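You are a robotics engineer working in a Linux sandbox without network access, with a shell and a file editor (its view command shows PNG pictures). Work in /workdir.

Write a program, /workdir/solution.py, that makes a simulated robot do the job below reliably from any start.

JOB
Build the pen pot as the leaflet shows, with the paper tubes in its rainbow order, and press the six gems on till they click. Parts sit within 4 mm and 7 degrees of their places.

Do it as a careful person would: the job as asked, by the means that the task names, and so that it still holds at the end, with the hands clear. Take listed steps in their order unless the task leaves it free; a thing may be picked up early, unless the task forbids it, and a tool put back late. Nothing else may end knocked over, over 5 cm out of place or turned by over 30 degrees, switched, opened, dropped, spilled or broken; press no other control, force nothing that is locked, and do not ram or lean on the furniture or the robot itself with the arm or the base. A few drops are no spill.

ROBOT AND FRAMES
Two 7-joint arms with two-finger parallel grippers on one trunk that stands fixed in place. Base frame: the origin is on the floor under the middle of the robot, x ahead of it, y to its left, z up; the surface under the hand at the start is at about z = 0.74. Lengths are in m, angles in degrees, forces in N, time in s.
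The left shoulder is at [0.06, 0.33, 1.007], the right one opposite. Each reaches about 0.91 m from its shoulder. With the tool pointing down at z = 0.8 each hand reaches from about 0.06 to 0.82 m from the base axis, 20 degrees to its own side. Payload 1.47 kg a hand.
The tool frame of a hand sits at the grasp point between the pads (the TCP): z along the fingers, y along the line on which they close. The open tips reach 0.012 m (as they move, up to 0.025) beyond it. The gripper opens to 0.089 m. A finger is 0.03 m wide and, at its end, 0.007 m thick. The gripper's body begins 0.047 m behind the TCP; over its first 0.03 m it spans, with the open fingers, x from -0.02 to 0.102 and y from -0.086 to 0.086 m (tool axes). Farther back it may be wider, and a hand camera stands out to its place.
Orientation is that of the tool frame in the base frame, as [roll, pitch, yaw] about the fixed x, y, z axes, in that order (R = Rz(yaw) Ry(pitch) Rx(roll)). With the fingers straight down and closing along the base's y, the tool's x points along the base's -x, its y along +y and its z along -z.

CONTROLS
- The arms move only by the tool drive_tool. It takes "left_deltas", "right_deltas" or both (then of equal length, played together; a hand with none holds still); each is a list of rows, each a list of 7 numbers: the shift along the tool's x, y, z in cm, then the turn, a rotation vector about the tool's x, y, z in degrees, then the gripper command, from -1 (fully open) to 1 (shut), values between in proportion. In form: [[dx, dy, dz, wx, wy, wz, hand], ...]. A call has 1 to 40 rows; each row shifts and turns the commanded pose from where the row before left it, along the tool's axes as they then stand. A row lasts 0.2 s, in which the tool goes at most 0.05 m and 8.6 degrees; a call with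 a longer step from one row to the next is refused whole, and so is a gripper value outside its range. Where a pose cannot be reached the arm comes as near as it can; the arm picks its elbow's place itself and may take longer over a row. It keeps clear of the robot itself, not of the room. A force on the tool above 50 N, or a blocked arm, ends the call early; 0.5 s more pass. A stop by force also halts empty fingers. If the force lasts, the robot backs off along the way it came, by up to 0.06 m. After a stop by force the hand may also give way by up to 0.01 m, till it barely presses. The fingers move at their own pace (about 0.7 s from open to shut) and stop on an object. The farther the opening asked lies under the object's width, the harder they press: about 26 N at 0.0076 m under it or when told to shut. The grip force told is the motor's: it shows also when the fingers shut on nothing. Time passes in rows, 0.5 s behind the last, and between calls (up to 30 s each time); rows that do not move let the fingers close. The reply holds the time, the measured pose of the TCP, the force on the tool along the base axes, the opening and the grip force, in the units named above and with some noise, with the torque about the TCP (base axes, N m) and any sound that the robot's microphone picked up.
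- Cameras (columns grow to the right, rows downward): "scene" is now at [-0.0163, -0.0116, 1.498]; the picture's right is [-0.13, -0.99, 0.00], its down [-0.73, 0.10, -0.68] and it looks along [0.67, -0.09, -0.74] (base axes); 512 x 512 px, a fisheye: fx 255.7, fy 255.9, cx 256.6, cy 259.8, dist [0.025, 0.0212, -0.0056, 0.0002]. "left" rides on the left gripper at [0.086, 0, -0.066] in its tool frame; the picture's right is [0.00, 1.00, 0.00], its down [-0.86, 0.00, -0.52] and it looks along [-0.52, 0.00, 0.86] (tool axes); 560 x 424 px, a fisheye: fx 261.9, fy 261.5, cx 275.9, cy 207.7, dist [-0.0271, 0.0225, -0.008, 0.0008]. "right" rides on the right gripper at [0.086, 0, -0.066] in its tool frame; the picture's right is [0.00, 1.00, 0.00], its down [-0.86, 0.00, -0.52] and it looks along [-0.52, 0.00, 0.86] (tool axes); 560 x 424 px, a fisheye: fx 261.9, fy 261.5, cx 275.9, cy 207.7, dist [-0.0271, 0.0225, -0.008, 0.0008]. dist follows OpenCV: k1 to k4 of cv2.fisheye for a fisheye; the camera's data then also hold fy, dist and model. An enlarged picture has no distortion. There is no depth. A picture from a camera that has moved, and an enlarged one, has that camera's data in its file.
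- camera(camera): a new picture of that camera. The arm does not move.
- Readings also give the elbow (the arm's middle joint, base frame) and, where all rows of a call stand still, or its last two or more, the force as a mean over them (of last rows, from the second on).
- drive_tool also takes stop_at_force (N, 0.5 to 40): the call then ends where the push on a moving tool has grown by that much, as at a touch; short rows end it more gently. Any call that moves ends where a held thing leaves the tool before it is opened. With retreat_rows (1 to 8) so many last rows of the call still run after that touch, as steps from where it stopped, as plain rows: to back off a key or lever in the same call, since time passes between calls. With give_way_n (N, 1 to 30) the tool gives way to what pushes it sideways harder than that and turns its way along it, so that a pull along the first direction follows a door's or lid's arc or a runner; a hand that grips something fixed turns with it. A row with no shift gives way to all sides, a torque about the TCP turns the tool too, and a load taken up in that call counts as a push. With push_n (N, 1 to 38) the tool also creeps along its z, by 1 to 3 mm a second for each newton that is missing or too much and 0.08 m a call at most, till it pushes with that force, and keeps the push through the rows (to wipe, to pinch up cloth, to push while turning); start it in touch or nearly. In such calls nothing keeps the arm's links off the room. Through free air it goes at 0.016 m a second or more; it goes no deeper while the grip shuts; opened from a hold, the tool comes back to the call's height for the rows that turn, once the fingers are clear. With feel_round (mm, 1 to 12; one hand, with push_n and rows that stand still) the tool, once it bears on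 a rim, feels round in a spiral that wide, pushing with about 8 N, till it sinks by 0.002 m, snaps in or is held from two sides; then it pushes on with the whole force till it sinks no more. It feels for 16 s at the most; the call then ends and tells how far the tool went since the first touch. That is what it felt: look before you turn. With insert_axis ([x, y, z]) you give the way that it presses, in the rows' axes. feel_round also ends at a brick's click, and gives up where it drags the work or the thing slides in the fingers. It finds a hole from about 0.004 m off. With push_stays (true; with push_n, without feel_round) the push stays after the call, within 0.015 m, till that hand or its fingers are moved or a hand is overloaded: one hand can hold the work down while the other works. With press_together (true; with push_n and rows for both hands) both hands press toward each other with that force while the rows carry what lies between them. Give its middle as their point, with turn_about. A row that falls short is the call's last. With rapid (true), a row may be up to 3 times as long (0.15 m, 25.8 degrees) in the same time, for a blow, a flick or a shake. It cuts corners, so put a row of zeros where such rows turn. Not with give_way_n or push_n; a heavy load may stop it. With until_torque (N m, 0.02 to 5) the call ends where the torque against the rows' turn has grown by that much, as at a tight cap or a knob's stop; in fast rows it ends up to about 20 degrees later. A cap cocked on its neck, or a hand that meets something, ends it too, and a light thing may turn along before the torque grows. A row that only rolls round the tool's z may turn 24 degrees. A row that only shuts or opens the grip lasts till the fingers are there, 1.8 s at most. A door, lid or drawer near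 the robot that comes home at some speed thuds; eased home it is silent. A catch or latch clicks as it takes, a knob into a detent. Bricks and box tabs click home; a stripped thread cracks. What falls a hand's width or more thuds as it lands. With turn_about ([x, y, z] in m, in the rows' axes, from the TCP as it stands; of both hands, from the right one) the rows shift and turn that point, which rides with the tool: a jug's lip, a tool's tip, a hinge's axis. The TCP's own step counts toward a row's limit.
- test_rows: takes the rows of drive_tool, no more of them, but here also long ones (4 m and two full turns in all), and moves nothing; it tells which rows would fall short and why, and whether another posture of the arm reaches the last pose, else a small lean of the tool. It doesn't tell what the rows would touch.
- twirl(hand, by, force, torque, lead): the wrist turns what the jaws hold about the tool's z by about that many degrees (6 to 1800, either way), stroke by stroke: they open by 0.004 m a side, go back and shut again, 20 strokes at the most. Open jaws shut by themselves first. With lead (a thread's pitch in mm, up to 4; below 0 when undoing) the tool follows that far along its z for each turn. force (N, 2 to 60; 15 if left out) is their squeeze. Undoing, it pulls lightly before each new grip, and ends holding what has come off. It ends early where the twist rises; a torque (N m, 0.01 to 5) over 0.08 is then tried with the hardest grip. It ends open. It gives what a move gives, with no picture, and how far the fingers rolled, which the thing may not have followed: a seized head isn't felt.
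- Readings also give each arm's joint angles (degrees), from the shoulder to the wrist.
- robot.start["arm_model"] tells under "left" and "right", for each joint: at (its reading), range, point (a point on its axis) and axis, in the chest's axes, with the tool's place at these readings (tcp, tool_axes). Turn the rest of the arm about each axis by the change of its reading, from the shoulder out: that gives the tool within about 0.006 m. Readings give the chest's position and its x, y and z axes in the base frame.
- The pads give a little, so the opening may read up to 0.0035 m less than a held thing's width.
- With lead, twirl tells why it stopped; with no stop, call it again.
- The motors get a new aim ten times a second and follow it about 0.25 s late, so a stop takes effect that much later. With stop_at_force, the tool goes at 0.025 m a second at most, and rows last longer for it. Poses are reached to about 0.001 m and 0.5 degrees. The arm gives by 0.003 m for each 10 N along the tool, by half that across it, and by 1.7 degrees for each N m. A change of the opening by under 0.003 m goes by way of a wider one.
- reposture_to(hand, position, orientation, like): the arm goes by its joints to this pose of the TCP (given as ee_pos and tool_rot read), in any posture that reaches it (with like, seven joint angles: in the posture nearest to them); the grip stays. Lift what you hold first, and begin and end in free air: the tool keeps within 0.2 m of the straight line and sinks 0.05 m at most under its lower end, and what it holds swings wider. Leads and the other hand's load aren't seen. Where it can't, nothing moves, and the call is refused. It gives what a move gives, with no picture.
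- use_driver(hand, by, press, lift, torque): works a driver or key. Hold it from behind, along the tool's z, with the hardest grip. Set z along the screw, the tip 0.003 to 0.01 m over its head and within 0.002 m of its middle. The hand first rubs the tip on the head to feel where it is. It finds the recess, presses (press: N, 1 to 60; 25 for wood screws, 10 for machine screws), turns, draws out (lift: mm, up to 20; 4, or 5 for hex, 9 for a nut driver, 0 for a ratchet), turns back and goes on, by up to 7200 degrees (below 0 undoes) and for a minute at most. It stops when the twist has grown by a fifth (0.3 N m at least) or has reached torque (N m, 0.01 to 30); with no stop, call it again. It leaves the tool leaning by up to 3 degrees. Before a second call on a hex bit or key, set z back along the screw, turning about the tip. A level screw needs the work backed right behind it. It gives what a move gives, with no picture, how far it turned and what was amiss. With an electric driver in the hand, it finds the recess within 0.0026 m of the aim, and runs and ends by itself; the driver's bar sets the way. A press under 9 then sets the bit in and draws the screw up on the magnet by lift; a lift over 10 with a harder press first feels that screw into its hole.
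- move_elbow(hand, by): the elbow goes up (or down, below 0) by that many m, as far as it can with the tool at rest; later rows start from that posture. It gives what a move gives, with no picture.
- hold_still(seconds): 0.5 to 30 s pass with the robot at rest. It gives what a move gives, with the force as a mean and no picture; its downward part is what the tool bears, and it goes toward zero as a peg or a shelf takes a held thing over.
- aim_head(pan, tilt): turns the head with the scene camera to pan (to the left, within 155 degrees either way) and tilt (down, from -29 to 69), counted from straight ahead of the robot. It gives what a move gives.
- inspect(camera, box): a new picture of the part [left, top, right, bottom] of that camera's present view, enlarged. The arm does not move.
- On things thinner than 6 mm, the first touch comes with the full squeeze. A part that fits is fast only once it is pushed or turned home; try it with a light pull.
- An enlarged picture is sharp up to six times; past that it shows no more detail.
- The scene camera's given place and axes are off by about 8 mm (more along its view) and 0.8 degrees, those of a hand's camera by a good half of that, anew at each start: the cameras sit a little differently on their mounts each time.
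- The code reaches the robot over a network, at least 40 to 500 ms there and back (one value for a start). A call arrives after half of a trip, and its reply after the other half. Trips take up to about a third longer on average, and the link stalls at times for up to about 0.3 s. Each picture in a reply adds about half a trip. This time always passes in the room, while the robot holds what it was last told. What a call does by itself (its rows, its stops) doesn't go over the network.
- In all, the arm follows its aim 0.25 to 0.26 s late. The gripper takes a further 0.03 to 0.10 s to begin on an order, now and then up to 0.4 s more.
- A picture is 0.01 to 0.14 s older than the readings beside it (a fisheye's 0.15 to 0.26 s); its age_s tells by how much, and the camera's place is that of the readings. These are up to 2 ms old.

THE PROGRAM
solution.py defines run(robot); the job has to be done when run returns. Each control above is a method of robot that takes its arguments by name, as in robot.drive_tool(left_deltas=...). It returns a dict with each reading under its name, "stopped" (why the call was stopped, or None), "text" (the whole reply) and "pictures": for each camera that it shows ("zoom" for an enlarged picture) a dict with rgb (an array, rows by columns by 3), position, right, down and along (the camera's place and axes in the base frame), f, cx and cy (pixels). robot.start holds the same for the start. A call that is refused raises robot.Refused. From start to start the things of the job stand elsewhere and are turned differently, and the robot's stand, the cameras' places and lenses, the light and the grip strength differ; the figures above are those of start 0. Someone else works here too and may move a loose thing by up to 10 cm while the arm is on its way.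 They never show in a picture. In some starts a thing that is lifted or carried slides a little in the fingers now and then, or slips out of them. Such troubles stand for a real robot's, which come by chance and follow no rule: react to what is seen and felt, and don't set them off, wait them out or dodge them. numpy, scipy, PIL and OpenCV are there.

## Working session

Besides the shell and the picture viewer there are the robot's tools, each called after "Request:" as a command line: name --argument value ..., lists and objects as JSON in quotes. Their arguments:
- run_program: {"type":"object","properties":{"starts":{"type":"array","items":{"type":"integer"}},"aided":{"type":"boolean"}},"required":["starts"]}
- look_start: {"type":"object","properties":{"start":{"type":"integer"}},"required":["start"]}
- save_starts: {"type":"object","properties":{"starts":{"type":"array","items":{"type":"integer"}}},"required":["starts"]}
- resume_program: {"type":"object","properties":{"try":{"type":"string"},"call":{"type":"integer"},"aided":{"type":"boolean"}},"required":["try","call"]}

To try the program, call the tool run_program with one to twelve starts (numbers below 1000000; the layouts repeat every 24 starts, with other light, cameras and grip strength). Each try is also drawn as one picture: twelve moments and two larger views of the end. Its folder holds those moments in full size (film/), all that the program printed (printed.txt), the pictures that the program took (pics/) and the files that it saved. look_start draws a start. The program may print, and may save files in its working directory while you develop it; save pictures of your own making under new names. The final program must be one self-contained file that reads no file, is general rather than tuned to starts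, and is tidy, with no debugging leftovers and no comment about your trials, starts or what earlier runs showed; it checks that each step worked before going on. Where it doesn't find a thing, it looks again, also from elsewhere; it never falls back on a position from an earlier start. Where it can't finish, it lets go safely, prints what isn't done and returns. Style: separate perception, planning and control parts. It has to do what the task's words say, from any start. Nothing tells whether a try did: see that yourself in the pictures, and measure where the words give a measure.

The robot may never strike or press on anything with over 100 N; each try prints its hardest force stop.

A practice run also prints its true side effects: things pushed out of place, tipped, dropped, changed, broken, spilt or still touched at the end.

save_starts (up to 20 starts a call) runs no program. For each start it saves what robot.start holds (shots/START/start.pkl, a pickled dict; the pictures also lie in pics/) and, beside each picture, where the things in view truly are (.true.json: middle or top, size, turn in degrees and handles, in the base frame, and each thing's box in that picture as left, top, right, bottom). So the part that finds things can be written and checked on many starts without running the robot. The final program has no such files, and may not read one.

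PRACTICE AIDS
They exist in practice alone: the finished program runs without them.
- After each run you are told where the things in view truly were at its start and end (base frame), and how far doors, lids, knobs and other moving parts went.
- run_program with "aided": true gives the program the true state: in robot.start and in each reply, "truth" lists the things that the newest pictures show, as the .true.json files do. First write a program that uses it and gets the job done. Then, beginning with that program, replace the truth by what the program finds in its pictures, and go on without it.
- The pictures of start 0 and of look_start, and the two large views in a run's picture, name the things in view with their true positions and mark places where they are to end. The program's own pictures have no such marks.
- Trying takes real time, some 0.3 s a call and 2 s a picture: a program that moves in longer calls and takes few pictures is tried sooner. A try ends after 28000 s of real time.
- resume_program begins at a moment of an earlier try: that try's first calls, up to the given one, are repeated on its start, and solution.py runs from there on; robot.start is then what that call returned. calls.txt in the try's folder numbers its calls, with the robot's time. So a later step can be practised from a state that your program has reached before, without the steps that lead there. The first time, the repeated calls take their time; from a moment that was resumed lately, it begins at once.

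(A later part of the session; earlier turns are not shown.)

```bash
cd /workdir && cat dev.py drop.py sv.py fl.sh y8.py ed.py build.sh; ls; ls runs | tail -30
```

```text
# ---- development hooks (not part of the final program) ----
import pickle, time, traceback, sys
np.set_printoptions(precision=1, suppress=True, linewidth=200)
VIEWS, STATE, JOINTS = [], {}, []
_print, LOG = print, []
def print(*a, file=None):
    line = ' '.join(map(str, a)); LOG.append(line)
    if not line.startswith('['): _print(f"{STATE['b'].rig.readings['clock']:.0f}s step {len(STATE['b'].bench.built) if STATE['b'].bench else '-'}", line.replace('; trying again', '')[:150])
def _t(): return f"[{STATE['b'].rig.readings['clock']:6.1f} #{STATE['n']}]"
def _tell(p):
    if not isinstance(p, Part): return str(p)
    return f"{p} foot{p.pose.p*1000} top{p.top*1000} tilt {p.pose.tilt:.1f} yaw {heading(p.pose.R[:,0]):.1f} sc {p.score:.2f}"
_call = Rig.call
def call(self, control, **a):
    STATE['n'] = STATE.get('n', 0) + 1
    r = _call(self, control, **a)
    extra = [l for l in r['text'].split('\n') if l.startswith('heard')] + ([r['stopped'][:75]] if r['stopped'] else [])
    if extra: print(_t(), '   >>', extra)
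    if control == 'drive_tool':
        side = 'left' if 'left_deltas' in a else 'right'; arm = STATE['b'].arms[side]; q = r[side + '_joint angles']
        JOINTS.append((STATE['n'], side, arm.pose.p, arm.pose.R, q, r[side + '_elbow']))
        if q[5] < 15 or abs(q[4]) > 100 or max(abs(q[0]), abs(q[2]), abs(q[6])) > 165: print(_t(), '   !! joints', side, q, f'bend {bend_of(side, arm.pose):.0f} twist {twist_of(side, arm.pose):.0f}')
    return r
Rig.call = call
def _keep(view, tag, **k):
    VIEWS.append(dict(n=STATE['n'], tag=tag, jpg=cv2.imencode('.png', (view.rgb/1.5).clip(0,255).astype(np.uint8))[1], camera=(view.camera.p, view.camera.R), f=view.focal, c=view.centre,
                      tool=view.tool and (view.tool.p, view.tool.R), **{a: [(p.kind.name, p.colour, p.pose.p, p.pose.R, p.score) for p in v if p] for a, v in k.items()}))
DEPTH = [0]
def _wrap(name, pick):
    f = globals()[name]
    def g(view, *a, **k):
        DEPTH[0] += 1
        try: r = f(view, *a, **k)
        finally: DEPTH[0] -= 1
        if not DEPTH[0]:
            like = a[pick]; vs = view if isinstance(view, list) else [view]
            for v in vs: _keep(v, name, like=[like], got=[r])
            print(_t(), f'  v{len(VIEWS)-1}', name, f'x{len(vs)}' * (len(vs) > 1), _tell(r), '' if r is None else f'd_top{(r.top-like.top)*1000} d_foot{(r.pose.p-like.pose.p)*1000}')
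        return r
    globals()[name] = g
for _n, _i in (('sight', 0), ('measure_held', 0), ('measure_at', 0), ('fit_outline', 0), ('measure_fallen', 0)): _wrap(_n, _i)
_next = Planner.next_move
def next_move(self, goals):
    t = time.process_time(); m = _next(self, goals)
    print(_t(), '  plan', f'{time.process_time()-t:.1f}s picks {len(self.picks)}', m and f"{m.side} cost {m.cost:.1f} tool tilt {180-m.pick.tilt:.0f} twist {twist_of(m.side, m.pick):.0f} " + ('direct' if m.goals is goals else f'to tilts {sorted({round(g.tilt) for g in m.goals})}'))
    return m
Planner.next_move = next_move
_notice = Bench.notice
def notice(self, view, screens=()):
    old = list(self.loose); _notice(self, view, screens); _keep(view, 'notice', like=old, got=self.loose)
    new = [p for p in self.loose if not any(q.kind is p.kind and q.colour == p.colour and apart(p.middle, q.middle) < .008 and p.stands == q.stands for q in old)]
    gone = [p for p in old if not any(q.kind is p.kind and q.colour == p.colour and apart(p.middle, q.middle) < .008 and p.stands == q.stands for q in self.loose)]
    sh = lambda L: ' '.join(f"{p}{p.middle[:2]*1000}{'' if p.stands else 'L'}:{p.score:.2f}" for p in L)
    print(_t(), f'  v{len(VIEWS)-1} notice', len(self.loose), ('NEW ' + sh(new) if new and old else ''), ('GONE ' + sh(gone) if gone else ''))
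Bench.notice = notice
_cal = calibrate
def calibrate(shots, mounts, base):
    m, b, e = _cal(shots, mounts, base)
    print(_t(), 'calib', [len(s[2]) for s in shots], 'base', b.p*1000, f'{heading(b.R[:,0]):.2f} misfit {e*1000:.2f}', [((m[h].p-CAMERA_MOUNT.p)*1000, turn_between(CAMERA_MOUNT.R, m[h].R)*10) for h in m])
    for s in shots: _keep(s[1], 'beads')
    return m, b, e
calibrate.__name__ = 'calibrate'
_fetch = Builder.fetch
def fetch(self, part, goals):
    print(_t(), 'STEP', len(self.bench.built), _tell(part))
    arm, g = _fetch(self, part, goals)
    print(_t(), '  took', arm.side, f'twist {twist_of(arm.side, arm.pose):.0f} lean {np.degrees(np.arcsin(arm.pose.R[2,0])):.0f} open {self.rig.readings[arm.side+"_opening"]}', 'direct' if g is goals else 'ASIDE')
    return arm, g
Builder.fetch = fetch
_bring = Arm.bring
def bring(self, goal, pace=0.03, **o):
    before = (self.held.pose.p-goal.p)*1000
    r = _bring(self, goal, pace, **o)
    if o: print(_t(), '  guarded from', before, 'to', (self.held.pose.p-goal.p)*1000, 'F', self.rig.readings[self.side+'_wrist_force'], f'twist {twist_of(self.side, self.pose):.0f}')
    return r
Arm.bring = bring
_init = Builder.__init__
def init(self, robot):
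    STATE['b'] = self; _init(self, robot)
Builder.__init__ = init
_run = run
def run(robot):
    try: _run(robot)
    except Exception: traceback.print_exc(file=sys.stdout)
    finally: pickle.dump(VIEWS, open('views.pkl', 'wb')); pickle.dump(JOINTS, open('joints.pkl', 'wb')); print(_t(), 'end'); open('log.txt', 'w').write('\n'.join(LOG) + '\n')

# ---- development: let parts go on purpose, to practise the recovery ----
RNG = np.random.default_rng()
ODDS = {TUBE: 0.3, LINER: 0.6, COLLAR: 0.6, GEM: 0.3}
DROPS = Counter()
_carry, _drive = Builder.carry, Arm.drive
def carry(self, arm, goals, *a):
    kind = arm.load.kind
    STATE['drop'] = goals[0].p[2] > self.bench.mat + 0.02 and goals[0].tilt < 10 and DROPS[kind] < {TUBE: 4, GEM: 3}.get(kind, 1) and RNG.random() < ODDS[kind]
    return _carry(self, arm, goals, *a)
Builder.carry = carry
def drive(self, poses, pace, **options):
    if not (STATE.get('drop') and self.load): return _drive(self, poses, pace, **options)
    STATE['drop'] = False; DROPS[self.load.kind] += 1
    rows = [row for pose in poses for row in self.rows_to(pose, pace)][:38]
    j = int(RNG.integers(len(rows) // 3, len(rows) - 1)); self.asked = HOLDS[self.load.kind].wide
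    for row in rows[j:]: row[6] = 1 - 2 * self.asked / WIDE_OPEN
    self.rig.call("drive_tool", **{self.side + "_deltas": rows[:j + 3]})
    self.aim = self.pose; self.parked = False
    print(_t(), f'DROPPED {self.load} in row {j}/{len(rows)} near', (self.held.pose.p - STATE['b'].bench.base.p) * 1000)
    return "the held thing left the tool"
Arm.drive = drive
"""sv.py run [indices or tag] : sheet of saved views with fits"""
from tl import *
KINDS={k.name:k for k in(TUBE,LINER,COLLAR,GEM)}
def load(run): return pickle.load(open(f'runs/{run}/views.pkl','rb'))
def view_of(d): return View(cv2.imdecode(d['jpg'],1).astype(np.float32)*1.5,Pose(*d['camera']),d['f'],d['c'],d['tool'] and Pose(*d['tool']))
def parts_of(d,key): return [Part(KINDS[k],c,Pose(p,R),s) for k,c,p,R,s in d.get(key,[])]
if __name__=='__main__':
    ims=[]; size=400; cols=5; V=None
    for a in sys.argv[1:]:
        if a.startswith('s='): size=int(a[2:]); continue
        if a.startswith('c='): cols=int(a[2:]); continue
        if '_start' in a: V=load(a); continue
        idx=[int(a)] if a.isdigit() else range(*map(int,a.split(':'))) if ':' in a else [i for i,d in enumerate(V) if d['tag']==a]
        for i in idx:
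            if i<len(V): ims.append(show(view_of(V[i]),parts_of(V[i],'got'),f"{i} {V[i]['tag']}",size))
    sheet(ims,min(cols,len(ims)))
#!/bin/bash
# fl.sh run t0 t1 [pattern] : condensed log between two times
awk -v a=$2 -v b=$3 '/^\[/{t=substr($0,2,6)+0} t>=a&&t<=b' runs/$1/log.txt | grep -E "${4:-.}" | sed 's/\([0-9]\)\. /\1 /g; s/\([0-9]\)\.\]/\1]/g; s/  */ /g; s/ yaw [-0-9.]*//; s/d_foot.*//; s/\[ /[/g; s/ \]/]/g; s/; trying again//; s/\([0-9]\{3\}\)\.[0-9]/\1/g; s/measure_//; s/stopped in row//; s/the force on the tool changed.*/touch/' | cut -c1-170
from sv import *
import glob,re
def bench_of(run):
    m=re.search(r'base \[ *([-\d. ]+)\] ([-\d.]+)',open(f'runs/{run}/log.txt').read()); b=np.array(m[1].split(),float)/1000
    return Bench(Pose(b,turn(UP,float(m[2]))),Leaflet(Pose(b+[.175,0,-.008]),.23))
if __name__=='__main__':
  for r in sorted(glob.glob('runs/022_*')+glob.glob('runs/020_*')):
    V=load(r[5:]); B=bench_of(r[5:]); out=[]; n_=0
    for i,d in enumerate(V):
        if d['tag']=='sight':
            v=view_of(d); l=parts_of(d,'like')[0]; g=(parts_of(d,'got') or [None])[0]; n=sight(v,l,B.ground); n_+=1
            if (g is None)!=(n is None) or (g and (np.linalg.norm(n.top-g.top)>.0007 or n.score<g.score-.08)): out.append(f"{i} {l}: {g and (g.top*1000, round(g.score,2))} -> {n and (n.top*1000, round(n.score,2))}")
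    print(r[5:],n_,*out,sep='\n   ' if out else ' ')
def sub(p,*pairs):
    p='src/'+p if not p.startswith(('src','dev')) else p
    s=open(p).read()
    for a,b in pairs:
        assert s.count(a)==1,(p,a,s.count(a))
        s=s.replace(a,b)
    open(p,'w').write(s)
def between(p,a,b,new):
    p='src/'+p if not p.startswith(('src','dev')) else p
    s=open(p).read(); i=s.index(a); j=s.index(b,i) if b else len(s)
    open(p,'w').write(s[:i]+new+s[j:])
#!/bin/bash
# build.sh [extra dev files...] -> solution.py ; lib.py is the bare program
cd /workdir; cat src/[a-e]_*.py > lib.py; cat lib.py "$@" > solution.py
build.sh
cal1.py
cal_0.npy
cal_2.npy
dev.py
devlib.py
drop.py
e1.py
e2.py
e3.py
e4.py
ed.py
fl.sh
gemviews.pkl
geo.py
jt.py
kin.py
lg.sh
lib.py
mk.sh
mont.py
o1.txt
o2.txt
pics
q.py
runs
shots
showlog.py
solution.py
src
src_020
src_022
start0
sv.py
t1.py
t10.py
t11.py
t12.py
t13.py
t14.py
t2.py
t3.py
t4.py
t5.py
t6.py
t7.py
t8.py
t9.py
test_cal.py
test_close.py
test_held.py
test_plan.py
test_survey.py
tl.py
v
x1.py
x2.py
x3.py
x4.py
x5.py
x6.py
x7.py
y1.py
y2.py
y3.py
y4.py
y5.py
y6.py
y7.py
y8.py
y9.py
z1.py
z2.py
z3.py
013_start1
014_start1
015_start1
016_start1
017_start1
018_start1
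018_start2
018_start5
018_start7
019_start1
019_start3
019_start5
019_start7
020_start0
020_start10
020_start11
020_start2
020_start4
020_start6
020_start8
020_start9
021_start9
022_start0
022_start11
022_start2
022_start4
023_start1
023_start3
023_start7
023_start8
```

```bash
cd /workdir && ./build.sh; cat runs/023_start8/printed.txt | head -40; ./fl.sh 023_start8 0 9999 "DROP|collar" | tail -40
```

```text
235s step 5 the purple tube slipped out of the fingers
276s step 5 the purple tube slipped out of the fingers
503s step 11 the purple tube slipped out of the fingers
638s step 12 the liner slipped out of the fingers
766s step 13 the collar slipped out of the fingers
855s step 13 no collar is to be found
945s step 13 no collar is to be found
1036s step 13 no collar is to be found
1126s step 13 no collar is to be found
1215s step 13 no collar is to be found
1305s step 13 no collar is to be found
1395s step 13 no collar is to be found
1487s step 13 no collar is to be found
1578s step 13 no collar is to be found
1669s step 13 no collar is to be found
1761s step 13 no collar is to be found
1777s step 13 Not done: collar, gem, gem, gem, gem, gem, gem
[234 #115] DROPPED purple tube in row 6/14 near [10.8 -79.8 128]
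[275 #137] DROPPED purple tube in row 6/12 near [17.4 74.2 130]
[503 #256] DROPPED purple tube in row 7/11 near [-21.9 -35.2 130]
[526 #272] v68 notice 9 NEW purple tube[440 8.3]L:0.61 collar[398 -12.3]:0.82 GONE purple tube[455 10.6]L:0.59 collar[385 -9.6]:0.82
[637 #319] DROPPED liner in row 7/13 near [-13.8 34.4 128]
[653 #333] v81 notice 8 NEW liner[509 216]:0.70 collar[387 -10.2]:0.95 GONE collar[398 -12.3]:0.82
[745 #368] STEP 13 collar foot[387 -10.2 747] top[387 -10.2 766] tilt 0.0 sc 0.95
[756 #372] v93 sight collar foot[394 -11 747] top[394 -11 766] tilt 0.0 sc 0.80 d_top[0.7 -2 -0] 
[765 #376] DROPPED collar in row 8/11 near [-0.2 -0.6 129]
the collar slipped out of the fingers
[774 #382] v94 at collar foot[548 45.6 842] top[548 45.7 861] tilt 0.6 sc 0.38 d_top[3.4 0.5 -0.8] 
no collar is to be found
[864 #442] v113 at collar foot[547 45.5 842] top[547 45.6 861] tilt 0.2 sc 0.34 d_top[2.9 0.4 -0.8] 
no collar is to be found
[954 #502] v132 at collar foot[547 45.8 842] top[547 45.8 861] tilt 0.3 sc 0.35 d_top[2.9 0.6 -0.9] 
no collar is to be found
[1045 #562] v151 at collar foot[548 46.1 842] top[548 45.9 861] tilt 0.4 sc 0.32 d_top[3.4 0.8 -0.8] 
no collar is to be found
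[1134 #622] v170 at collar foot[548 45.6 843] top[548 45.7 862] tilt 0.5 sc 0.37 d_top[3.3 0.6 -0.6] 
no collar is to be found
[1224 #682] v189 at collar foot[548 45.7 842] top[548 45.7 861] tilt 0.7 sc 0.37 d_top[3 0.5 -0.9] 
no collar is to be found
[1313 #742] v208 at collar foot[548 45.7 842] top[548 45.8 861] tilt 0.6 sc 0.32 d_top[3 0.6 -0.8] 
no collar is to be found
[1404 #802] v227 at collar foot[548 45.6 842] top[548 45.7 861] tilt 0.3 sc 0.37 d_top[3.4 0.5 -0.8] 
no collar is to be found
[1496 #862] v246 at collar foot[548 45.7 843] top[548 45.8 862] tilt 0.5 sc 0.37 d_top[3.1 0.6 -0.6] 
no collar is to be found
[1586 #922] v265 at collar foot[547 45.6 843] top[547 45.7 862] tilt 0.4 sc 0.34 d_top[2.7 0.5 -0.5] 
no collar is to be found
[1677 #982] v284 at collar foot[548 46.3 842] top[548 46.2 861] tilt 0.3 sc 0.34 d_top[3.5 1.1 -1] 
no collar is to be found
[1769 #1042] v303 at collar foot[548 45.9 842] top[548 46 861] tilt 0.4 sc 0.32 d_top[3.6 0.8 -0.8] 
Not done: collar, gem, gem, gem, gem, gem, gem
```

```bash
cd /workdir && ls runs/023_start8 runs/023_start8/film; cat runs/023_start7/printed.txt | head -70
```

```text
runs/023_start8:
calls.txt
film
film.png
joints.pkl
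log.txt
pics
printed.txt
solution.py
views.pkl

runs/023_start8/film:
00_0s.png
01_105s.png
02_222s.png
03_503s.png
04_783s.png
05_925s.png
06_1146s.png
07_1322s.png
08_1416s.png
09_1588s.png
10_1684s.png
11_1780s.png
151s step 2 the yellow tube slipped out of the fingers
270s step 5 the purple tube slipped out of the fingers
423s step 9 the green tube slipped out of the fingers
538s step 12 the liner slipped out of the fingers
548s step 12 the right arm did not get through: it fell short
1043s step 12 the liner slipped out of the fingers
1176s step 12 the liner is not in its place
1205s step 13 the collar slipped out of the fingers
1243s step 13 the collar is not where it was seen
1306s step 14 the gem slipped out of the fingers
1406s step 14 the gem slipped out of the fingers
1442s step 14 the collar is not in its place
1489s step 14 the collar is not in its place
1542s step 14 the gem is not where it was seen
1587s step 14 the gem is not where it was seen
1633s step 14 there is no room to take the gem
1683s step 14 the gem slipped out of the fingers
1722s step 14 the collar is not in its place
1774s step 14 the collar is not in its place
1824s step 14 the collar is not in its place
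1954s step 14 the gem will not click on
1970s step 14 Not done: gem, gem, gem, gem, gem, gem
```

```bash
cd /workdir && ./fl.sh 023_start8 760 800; python sv.py 023_start8 94 95 96 113 s=400 c=4; cat tl.py
```

```text
[762 #375] took left twist 12 lean 0 open 0.0321 direct
[765 #376] DROPPED collar in row 8/11 near [-0.2 -0.6 129]
the collar slipped out of the fingers
[774 #382] v94 at collar foot[548 45.6 842] top[548 45.7 861] tilt 0.6 sc 0.38 d_top[3.4 0.5 -0.8] 
[782 #390] v95 notice 6 
[785 #395] v96 notice 6 
[791 #397] v97 notice 6 
[794 #399] v98 notice 6 
[798 #401] v99 notice 5 GONE gem[700 -196]:0.27
from lib import *
import pickle,time,sys
np.set_printoptions(precision=1,suppress=True,linewidth=170)
def asview(z,g=1): return View(z['rgb'].astype(np.float32)*np.float32(g),Pose(z['position'],np.stack([z['right'],z['down'],z['along']],1)),z['f'],(z['cx'],z['cy']),Pose(z['tcp'],z['R']) if 'tcp' in z else None)
def show(v,parts,tag='',size=400,crop=False):
    im=(255*(v.rgb.clip(0,255)/255)**.8).astype(np.uint8)[:,:,::-1].copy(); k=size/max(im.shape[:2])
    im=cv2.resize(im,None,fx=k,fy=k,interpolation=cv2.INTER_AREA if k<1 else cv2.INTER_CUBIC)
    for p in parts:
        if p is None: continue
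        pts=outline(v,p)[0]
        if p.kind is COLLAR: pts=np.vstack([pts,STUD_GLINTS])
        for q in v.project(p.pose(pts)): cv2.circle(im,tuple(np.round(((q+.5)*k-.5)*16).astype(int).clip(-30000,30000)),8,(0,255,0),-1,cv2.LINE_AA,4)
    out=np.zeros((size,size,3),np.uint8); out[:im.shape[0],:im.shape[1]]=im[:size,:size]
    cv2.putText(out,str(tag),(3,14),0,.5,(0,255,255),1); return out
def sheet(ims,cols,name='v/b.png'):
    while len(ims)%cols: ims.append(ims[0]*0)
    cv2.imwrite(name,np.vstack([np.hstack(ims[i:i+cols]) for i in range(0,len(ims),cols)]))
def tell(p): return None if p is None else f'{p} foot {p.pose.p*1000} top {p.top*1000} tilt {p.pose.tilt:.1f} yaw {heading(p.pose.R[:,0]):.1f} axis {heading(p.pose.axis):.0f} sc {p.score:.2f}'
def scatter(x,y,c,title,size=430):
    im=np.full((size,size,3),255,np.uint8); n=lambda v:(v-v.min())/(np.ptp(v)+1e-9)
    col=cv2.applyColorMap((n(c)*255).astype(np.uint8)[:,None],cv2.COLORMAP_JET)[:,0]
    for a,b,k in zip(n(x),n(y),col): cv2.circle(im,(int(10+a*(size-20)),int(size-10-b*(size-55))),2,tuple(map(int,k)),-1)
    cv2.putText(im,title,(3,14),0,.45,(0,0,0)); cv2.putText(im,f'x {x.min():.3g}..{x.max():.3g} y {y.min():.3g}..{y.max():.3g} c {c.min():.3g}..{c.max():.3g}',(3,32),0,.42,(0,0,0)); return im
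```

View /workdir/v/b.png

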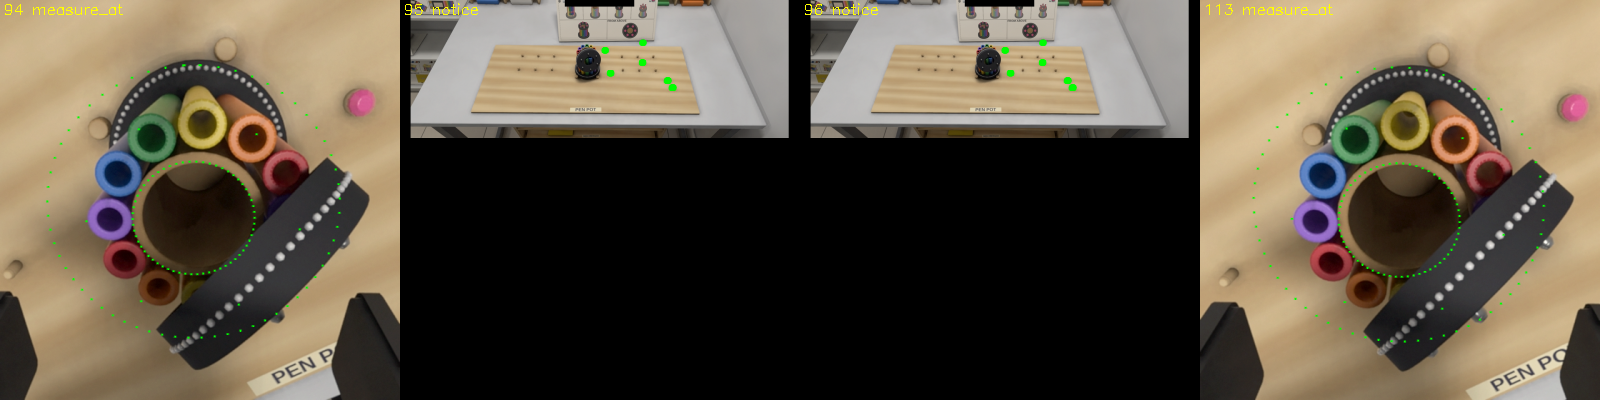

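```bash
cd /workdir && ./fl.sh 023_start7 1190 1700 | grep -v "held\|guarded" | head -120
```

```text
[1194 #583] v144 notice 7 
[1194 #583] plan 0.1s picks 565 left cost 1.7 tool tilt 0 twist -25 direct
[1196 #585] v145 sight collar foot[455 271 747] top[455 271 766] tilt 0.0 sc 0.84 d_top[-1.7 -0.4 0] 
[1201 #588] took left twist -25 lean -0 open 0.0315 direct
the collar slipped out of the fingers
[1213 #595] v146 at collar foot[544 -51.6 843] top[544 -51.6 862] tilt 0.1 sc 0.32 d_top[-0.7 3.2 -0.7] 
[1219 #603] v147 notice 7 NEW collar[494 112]:0.99 
[1219 #603] STEP 13 collar foot[494 112 747] top[494 112 766] tilt 0.0 sc 0.99
[1225 #605] v148 notice 7 
[1225 #605] plan 0.1s picks 509 left cost 1.5 tool tilt 6 twist 30 direct
[1228 #607] v149 sight None 
the collar is not where it was seen
[1251 #620] v150 at collar foot[545 -53.1 843] top[545 -53.2 862] tilt 0.4 sc 0.37 d_top[0.2 1.6 0.2] 
[1257 #628] v151 notice 7 NEW collar[482 179]:0.99 
[1257 #628] STEP 13 collar foot[482 179 747] top[482 179 766] tilt 0.0 sc 0.99
[1263 #630] v152 notice 7 
[1263 #630] plan 0.1s picks 646 left cost 1.6 tool tilt 0 twist 17 direct
[1268 #632] v153 sight collar foot[483 176 747] top[483 176 766] tilt 0.0 sc 0.86 d_top[-1.7 -1.2 0] 
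[1272 #634] took left twist 17 lean -0 open 0.0314 direct
[1282 #641] v155 at collar foot[545 -55.8 844] top[545 -55.8 863] tilt 0.7 sc 0.90 d_top[0.4 -1 0.3] 
[1282 #641] STEP 14 gem foot[425 45.9 747] top[425 45.9 760] tilt 0.0 sc 0.85
[1294 #643] v156 notice 6 
[1294 #643] plan 0.0s picks 466 left cost 0.5 tool tilt 0 twist 23 direct
[1299 #645] v157 sight gem foot[424 45.8 747] top[424 45.8 760] tilt 0.0 sc 0.92 d_top[-1.1 -0.3 0] 
[1303 #647] took left twist 23 lean 0 open 0.0146 direct
[1305 #648] >> ['heard: thud']
[1305 #648] DROPPED gem in row 7/12 near [1.4 -33.7 150]
the gem slipped out of the fingers
[1314 #654] v158 at gem foot[543 -90 863] top[543 -90 875] tilt 0.2 sc 0.10 d_top[-0.3 -2.8 -0] 
[1319 #662] v159 notice 6 NEW gem[489 -25.6]:0.70 
[1319 #662] STEP 14 gem foot[489 -25.6 747] top[489 -25.6 760] tilt 0.0 sc 0.70
[1331 #664] v160 notice 6 
[1331 #664] plan 0.1s picks 1 right cost 27.0 tool tilt 42 twist -51 to tilts [0]
[1336 #666] v161 sight None 
[1346 #673] v164 fallen x3 gem foot[490 -27.1 748] top[490 -26.9 761] tilt 1.4 sc 0.81 d_top[1.1 0 0.8] 
[1346 #673] plan 0.1s picks 1 right cost 29.5 tool tilt 42 twist -51 to tilts [0]
[1362 #678] took right twist -51 lean 42 open 0.0146 ASIDE
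[1374 #682] >> [' 14 (right hand): touch
[1377 #685] v166 sight gem foot[464 145 747] top[464 145 760] tilt 0.0 sc 0.76 d_top[-0.3 0.2 -0.7] 
[1377 #685] STEP 14 gem foot[464 145 747] top[464 145 760] tilt 0.0 sc 0.76
[1394 #688] v167 notice 6 
[1394 #688] plan 0.0s picks 523 right cost 0.7 tool tilt 12 twist 40 direct
[1399 #690] v168 sight gem foot[464 145 747] top[464 145 760] tilt 0.0 sc 0.96 d_top[0.1 -0.5 0] 
[1403 #692] took right twist 40 lean 12 open 0.0144 direct
[1406 #693] >> ['heard: thud']
[1406 #693] DROPPED gem in row 6/14 near [-35.5 68.8 140]
the gem slipped out of the fingers
[1414 #699] v169 at gem foot[547 -84.2 863] top[547 -84.2 875] tilt 0.5 sc 0.43 d_top[3.5 3 0] 
[1420 #707] v170 notice 5 
[1420 #707] STEP 14 gem foot[475 -229 747] top[475 -229 760] tilt 0.0 sc 0.78
[1430 #709] v171 notice 5 
[1430 #709] plan 0.0s picks 402 right cost 0.4 tool tilt 0 twist 2 direct
[1435 #711] v172 sight gem foot[477 -230 747] top[477 -230 760] tilt 0.0 sc 0.89 d_top[-0.2 -0.1 0] 
[1439 #713] took right twist 2 lean -0 open 0.0145 direct
[1442 #716] v174 fit_outline collar foot[546 -55.5 844] top[545 -55.5 863] tilt 0.7 sc 0.25 d_top[0.3 0.2 -0.1] 
the collar is not in its place
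[1450 #720] >> [' 15 (right hand): touch
[1452 #723] v176 sight gem foot[425 -4.4 747] top[425 -4.4 760] tilt 0.0 sc 0.85 d_top[0.3 0.3 0] 
[1461 #729] v177 at gem foot[547 -83.9 863] top[547 -83.9 875] tilt 0.7 sc 0.45 d_top[3.2 3.3 0.1] 
[1466 #737] v178 notice 5 
[1466 #737] STEP 14 gem foot[670 -378 747] top[670 -378 760] tilt 0.0 sc 0.79
[1478 #739] v179 notice 5 
[1478 #739] plan 0.0s picks 270 right cost 0.3 tool tilt 6 twist 20 direct
[1481 #741] v180 sight gem foot[670 -378 747] top[670 -378 760] tilt 0.0 sc 0.96 d_top[-0.4 -0 0] 
[1485 #743] took right twist 19 lean 6 open 0.0143 direct
[1489 #746] v182 fit_outline collar foot[545 -56 844] top[545 -56 863] tilt 0.7 sc 0.22 d_top[-0.2 -0.3 0] 
the collar is not in its place
[1497 #750] >> [' 16 (right hand): touch
[1500 #753] v184 sight gem foot[465 94.1 747] top[465 94.1 760] tilt 0.0 sc 0.87 d_top[-0.1 -0.3 0.5] 
[1508 #759] v185 at gem foot[547 -84.3 863] top[547 -84.3 875] tilt 0.2 sc 0.45 d_top[3.7 2.9 -0] 
[1514 #767] v186 notice 6 
[1514 #767] STEP 14 gem foot[506 -37.4 863] top[506 -37.4 875] tilt 0.0 sc 0.20
[1530 #769] v187 notice 6 
[1530 #769] plan 0.0s picks 591 right cost 0.4 tool tilt 12 twist -33 direct
[1532 #771] v188 sight None 
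[1542 #777] v191 fallen x3 None 
the gem is not where it was seen
[1552 #783] v192 at gem foot[547 -84.4 863] top[547 -84.4 875] tilt 0.1 sc 0.44 d_top[3.7 2.8 -0] 
[1558 #791] v193 notice 6 
[1558 #791] STEP 14 gem foot[506 -37.4 863] top[506 -37.4 875] tilt 0.0 sc 0.21
[1574 #793] v194 notice 6 
[1574 #793] plan 0.0s picks 591 right cost 0.4 tool tilt 12 twist -33 direct
[1577 #795] v195 sight None 
[1587 #801] v198 fallen x3 None 
the gem is not where it was seen
[1599 #807] v199 at gem foot[547 -84.2 863] top[547 -84.3 875] tilt 0.4 sc 0.44 d_top[3.6 2.9 -0] 
[1604 #815] v200 notice 6 
[1604 #815] STEP 14 gem foot[505 -37.4 863] top[505 -37.4 875] tilt 0.0 sc 0.20
[1620 #817] v201 notice 6 
[1620 #817] plan 0.0s picks 463 right cost 0.4 tool tilt 12 twist -33 direct
[1622 #819] v202 sight None 
[1632 #825] v205 fallen x3 gem foot[544 -41.4 843] top[537 -32.3 839] tilt 108 sc 0.39 d_top[31.9 5.1 -35.6] 
[1632 #825] plan 0.0s picks 0 None
there is no room to take the gem
[1649 #831] v206 at gem foot[547 -84 863] top[547 -84.1 875] tilt 0.1 sc 0.44 d_top[3.7 3.2 0] 
[1654 #839] v207 notice 6 
[1654 #839] STEP 14 gem foot[464 96.6 747] top[464 96.6 760] tilt 0.0 sc 0.76
[1671 #841] v208 notice 6 
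[1671 #841] plan 0.0s picks 480 left cost 0.4 tool tilt 0 twist 0 direct
[1675 #843] v209 sight gem foot[464 94.5 747] top[464 94.5 760] tilt 0.0 sc 0.91 d_top[-0.9 -0.1 0] 
[1680 #846] took left twist 0 lean 0 open 0.0143 direct
[1682 #847] >> ['heard: thud']
[1682 #847] DROPPED gem in row 5/12 near [-31.1 39.4 143]
the gem slipped out of the fingers
[1690 #853] v210 at gem foot[547 -84 863] top[547 -83.9 875] tilt 0.4 sc 0.42 d_top[3.2 3.3 -0] 
[1695 #861] v211 notice 6 NEW gem[473 79]:0.76 
[1695 #861] STEP 14 gem foot[473 79 747] top[473 79 760] tilt 0.0 sc 0.76
```

```bash
cd /workdir && for r in 023_start1 023_start3; do cat runs/$r/printed.txt; ./fl.sh $r 0 9999 "DROP"; done
```

```text
74s step 0 the red tube slipped out of the fingers
190s step 3 the green tube slipped out of the fingers
486s step 13 the collar slipped out of the fingers
609s step 16 the gem slipped out of the fingers
654s step 16 the gem is not where it was seen
801s step 20 The pen pot is built.
[73.7 #39] DROPPED red tube in row 6/9 near [1.1 -42 127]
[190 #109] DROPPED green tube in row 9/12 near [41.4 -1 130]
[486 #288] DROPPED collar in row 5/14 near [-65.3 139 130]
[609 #356] DROPPED gem in row 6/14 near [64.9 -85.2 148]
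72s step 0 the red tube slipped out of the fingers
122s step 0 the fingers did not close on the red tube as they should
184s step 0 the fingers did not close on the red tube as they should
224s step 0 the red tube slipped out of the fingers
291s step 0 the fingers did not close on the red tube as they should
346s step 0 the fingers did not close on the red tube as they should
416s step 0 the fingers did not close on the red tube as they should
509s step 0 the red tube slipped out of the fingers
630s step 3 the green tube slipped out of the fingers
858s step 6 the fingers did not close on the red tube as they should
943s step 6 the fingers did not close on the red tube as they should
981s step 6 there is no room to take the red tube
1124s step 7 the right arm did not get through: stopped in row 18 (right hand): the arm was blocked (forearm on something outside); the commanded pose is now the m
1725s step 20 The pen pot is built.
[72.3 #39] DROPPED red tube in row 7/9 near [0.4 -43.1 125]
[224 #122] DROPPED red tube in row 11/13 near [-3.8 -42.9 124]
[509 #268] DROPPED red tube in row 4/11 near [-32.9 15.1 129]
[630 #339] DROPPED green tube in row 7/10 near [43.8 0.1 130]
```

```bash
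cd /workdir && python sv.py 023_start7 146 149 155 158 169 174 182 188 s=380 c=4
```

```text
(no output)
```

View /workdir/v/b.png

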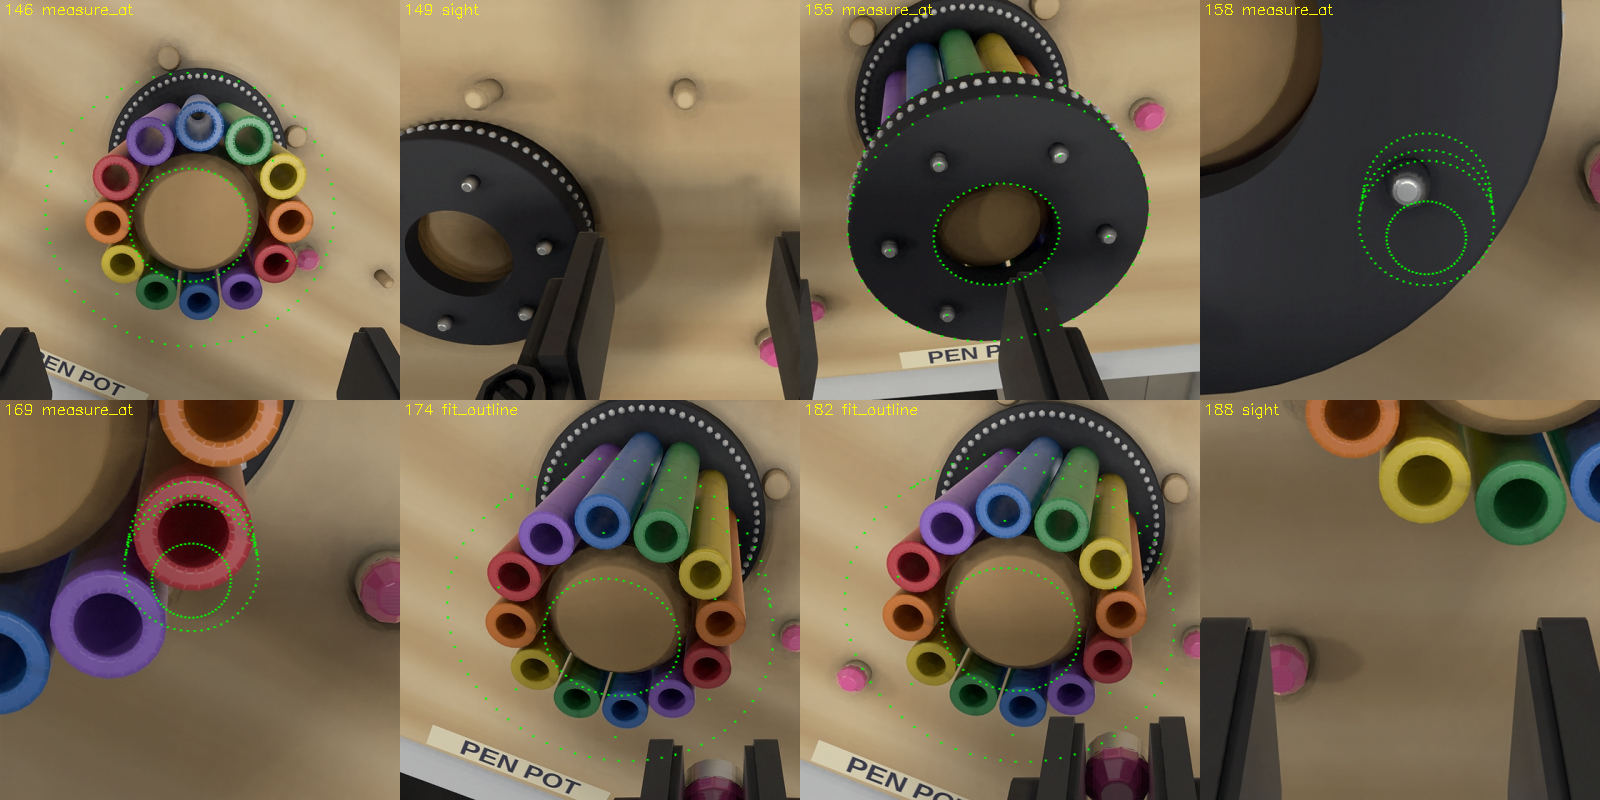

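```bash
cd /workdir && cat jt.py; python jt.py 023_start7 660 700 | cut -c1-170; python sv.py 023_start7 160 161 162 163 164 165 166 167 s=300 c=4
```

```text
import pickle,sys
from tl import *
J=pickle.load(open(f'runs/{sys.argv[1]}/joints.pkl','rb')); a,b=int(sys.argv[2]),int(sys.argv[3])
for n,side,p,R,q,el in J:
    if a<=n<=b:
        t=Pose(p,R); print(n,side,'tcp',np.round(p*1000),f'tilt {180-t.tilt:.0f} axis hd {heading(t.axis):.0f} twist {twist_of(side,t):.0f} bend {bend_of(side,t):.0f}','wrist',np.round(wrist_of(side,t)*1000),'elbow',np.round(np.array(el)*1000),np.round(q))
663 right tcp [476. -34. 900.] tilt 20 axis hd 35 twist -0 bend 24 wrist [ 348. -125. 1106.] elbow [ 117. -301. 1298.] [ -7.   2.  43. 134.  -3.  24.   2.]
665 right tcp [480. -24. 812.] tilt 42 axis hd -15 twist -51 bend 9 wrist [286. -47. 981.] elbow [ 199. -266. 1262.] [ 13.  22.  35. 128. -85.  48. 129.]
667 right tcp [482. -26. 904.] tilt 42 axis hd -15 twist -51 bend 21 wrist [ 282.  -44. 1068.] elbow [ 132. -284. 1293.] [  9.   8.  38. 129. -67.  45. 112.]
668 right tcp [545.  12. 896.] tilt 10 axis hd -146 twist 0 bend 77 wrist [ 520.   -7. 1152.] elbow [ 286. -270. 1190.] [  6.  44.  45.  75. -28.  82.  16.]
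670 right tcp [480.   5. 895.] tilt 0 axis hd -75 twist 66 bend 55 wrist [ 420.  -41. 1143.] elbow [ 247. -334. 1237.] [-17.  34.  66. 106. -35.  64. -43.]
672 right tcp [509. -46. 899.] tilt 25 axis hd 135 twist 103 bend 65 wrist [ 518. -158. 1132.] elbow [ 288. -422. 1173.] [-34.  53.  77. 100. -28.  71. -88.]
674 right tcp [482. -26. 810.] tilt 42 axis hd -15 twist -50 bend 8 wrist [289. -51. 979.] elbow [ 211. -278. 1258.] [  6.  24.  43. 128. -88.  50. 129.]
676 right tcp [483. -24. 780.] tilt 42 axis hd -15 twist -51 bend 6 wrist [292. -49. 952.] elbow [ 234. -272. 1243.] [  8.  30.  40. 126. -92.  52. 133.]
677 right tcp [482. -25. 780.] tilt 42 axis hd -15 twist -51 bend 6 wrist [291. -50. 953.] elbow [ 234. -272. 1243.] [  8.  30.  40. 126. -92.  52. 133.]
678 right tcp [482. -25. 780.] tilt 42 axis hd -15 twist -51 bend 5 wrist [290. -50. 951.] elbow [ 233. -269. 1242.] [  8.  30.  40. 127. -93.  52. 134.]
679 right tcp [469. 139. 914.] tilt 42 axis hd 120 twist 71 bend 48 wrist [ 490.  -50. 1089.] elbow [ 334. -368. 1109.] [-18.  68.  80.  95. -31.  54. -63.]
681 right tcp [468. 136. 802.] tilt 43 axis hd 120 twist 71 bend 38 wrist [486. -48. 982.] elbow [ 351. -364. 1061.] [-17.  76.  72.  97. -37.  45. -67.]
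682 right tcp [469. 137. 780.] tilt 43 axis hd 120 twist 71 bend 36 wrist [486. -45. 962.] elbow [ 352. -362. 1051.] [-16.  78.  70.  96. -38.  44. -68.]
683 right tcp [469. 137. 780.] tilt 43 axis hd 120 twist 71 bend 37 wrist [488. -45. 962.] elbow [ 354. -360. 1048.] [-16.  78.  70.  96. -37.  44. -68.]
684 right tcp [470. 137. 821.] tilt 43 axis hd 120 twist 71 bend 40 wrist [ 489.  -47. 1001.] elbow [ 348. -366. 1071.] [-17.  74.  73.  97. -35.  47. -66.]
686 right tcp [469. 137. 911.] tilt 43 axis hd 120 twist 71 bend 48 wrist [ 491.  -52. 1085.] elbow [ 334. -368. 1110.] [-18.  68.  80.  96. -30.  53. -64.]
687 right tcp [464. 145. 911.] tilt 12 axis hd 90 twist 40 bend 51 wrist [ 413.   39. 1141.] elbow [ 279. -284. 1202.] [  0.  44.  63.  92. -37.  59. -20.]
689 right tcp [464. 144. 809.] tilt 12 axis hd 90 twist 40 bend 38 wrist [ 412.   39. 1040.] elbow [ 308. -272. 1169.] [  3.  51.  56.  97. -44.  48. -17.]
691 right tcp [464. 145. 778.] tilt 12 axis hd 90 twist 40 bend 34 wrist [ 411.   41. 1008.] elbow [ 311. -266. 1150.] [  5.  54.  52.  96. -46.  45. -16.]
692 right tcp [464. 145. 778.] tilt 12 axis hd 90 twist 40 bend 34 wrist [ 411.   41. 1008.] elbow [ 311. -266. 1150.] [  5.  54.  52.  96. -46.  45. -16.]
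693 right tcp [510.  14. 918.] tilt 12 axis hd 65 twist 27 bend 44 wrist [ 427.  -76. 1146.] elbow [ 233. -351. 1250.] [-23.  30.  67. 110. -30.  50.  -8.]
694 right tcp [510.  14. 918.] tilt 12 axis hd 65 twist 27 bend 44 wrist [ 427.  -76. 1146.] elbow [ 229. -352. 1249.] [-23.  30.  67. 110. -30.  50.  -9.]
695 right tcp [510.  14. 979.] tilt 12 axis hd 65 twist 27 bend 53 wrist [ 428.  -77. 1207.] elbow [ 215. -354. 1261.] [-27.  27.  73. 104. -25.  58. -11.]
697 right tcp [ 510. -102.  898.] tilt 10 axis hd 27 twist 0 bend 39 wrist [ 404. -156. 1128.] elbow [ 136. -306. 1293.] [ -5.   6.  32. 126.  -5.  39.   3.]
700 right tcp [ 510. -102.  899.] tilt 10 axis hd 27 twist 0 bend 39 wrist [ 404. -156. 1128.] elbow [ 136. -306. 1293.] [ -5.   6.  32. 126.  -5.  39.   3.]
```

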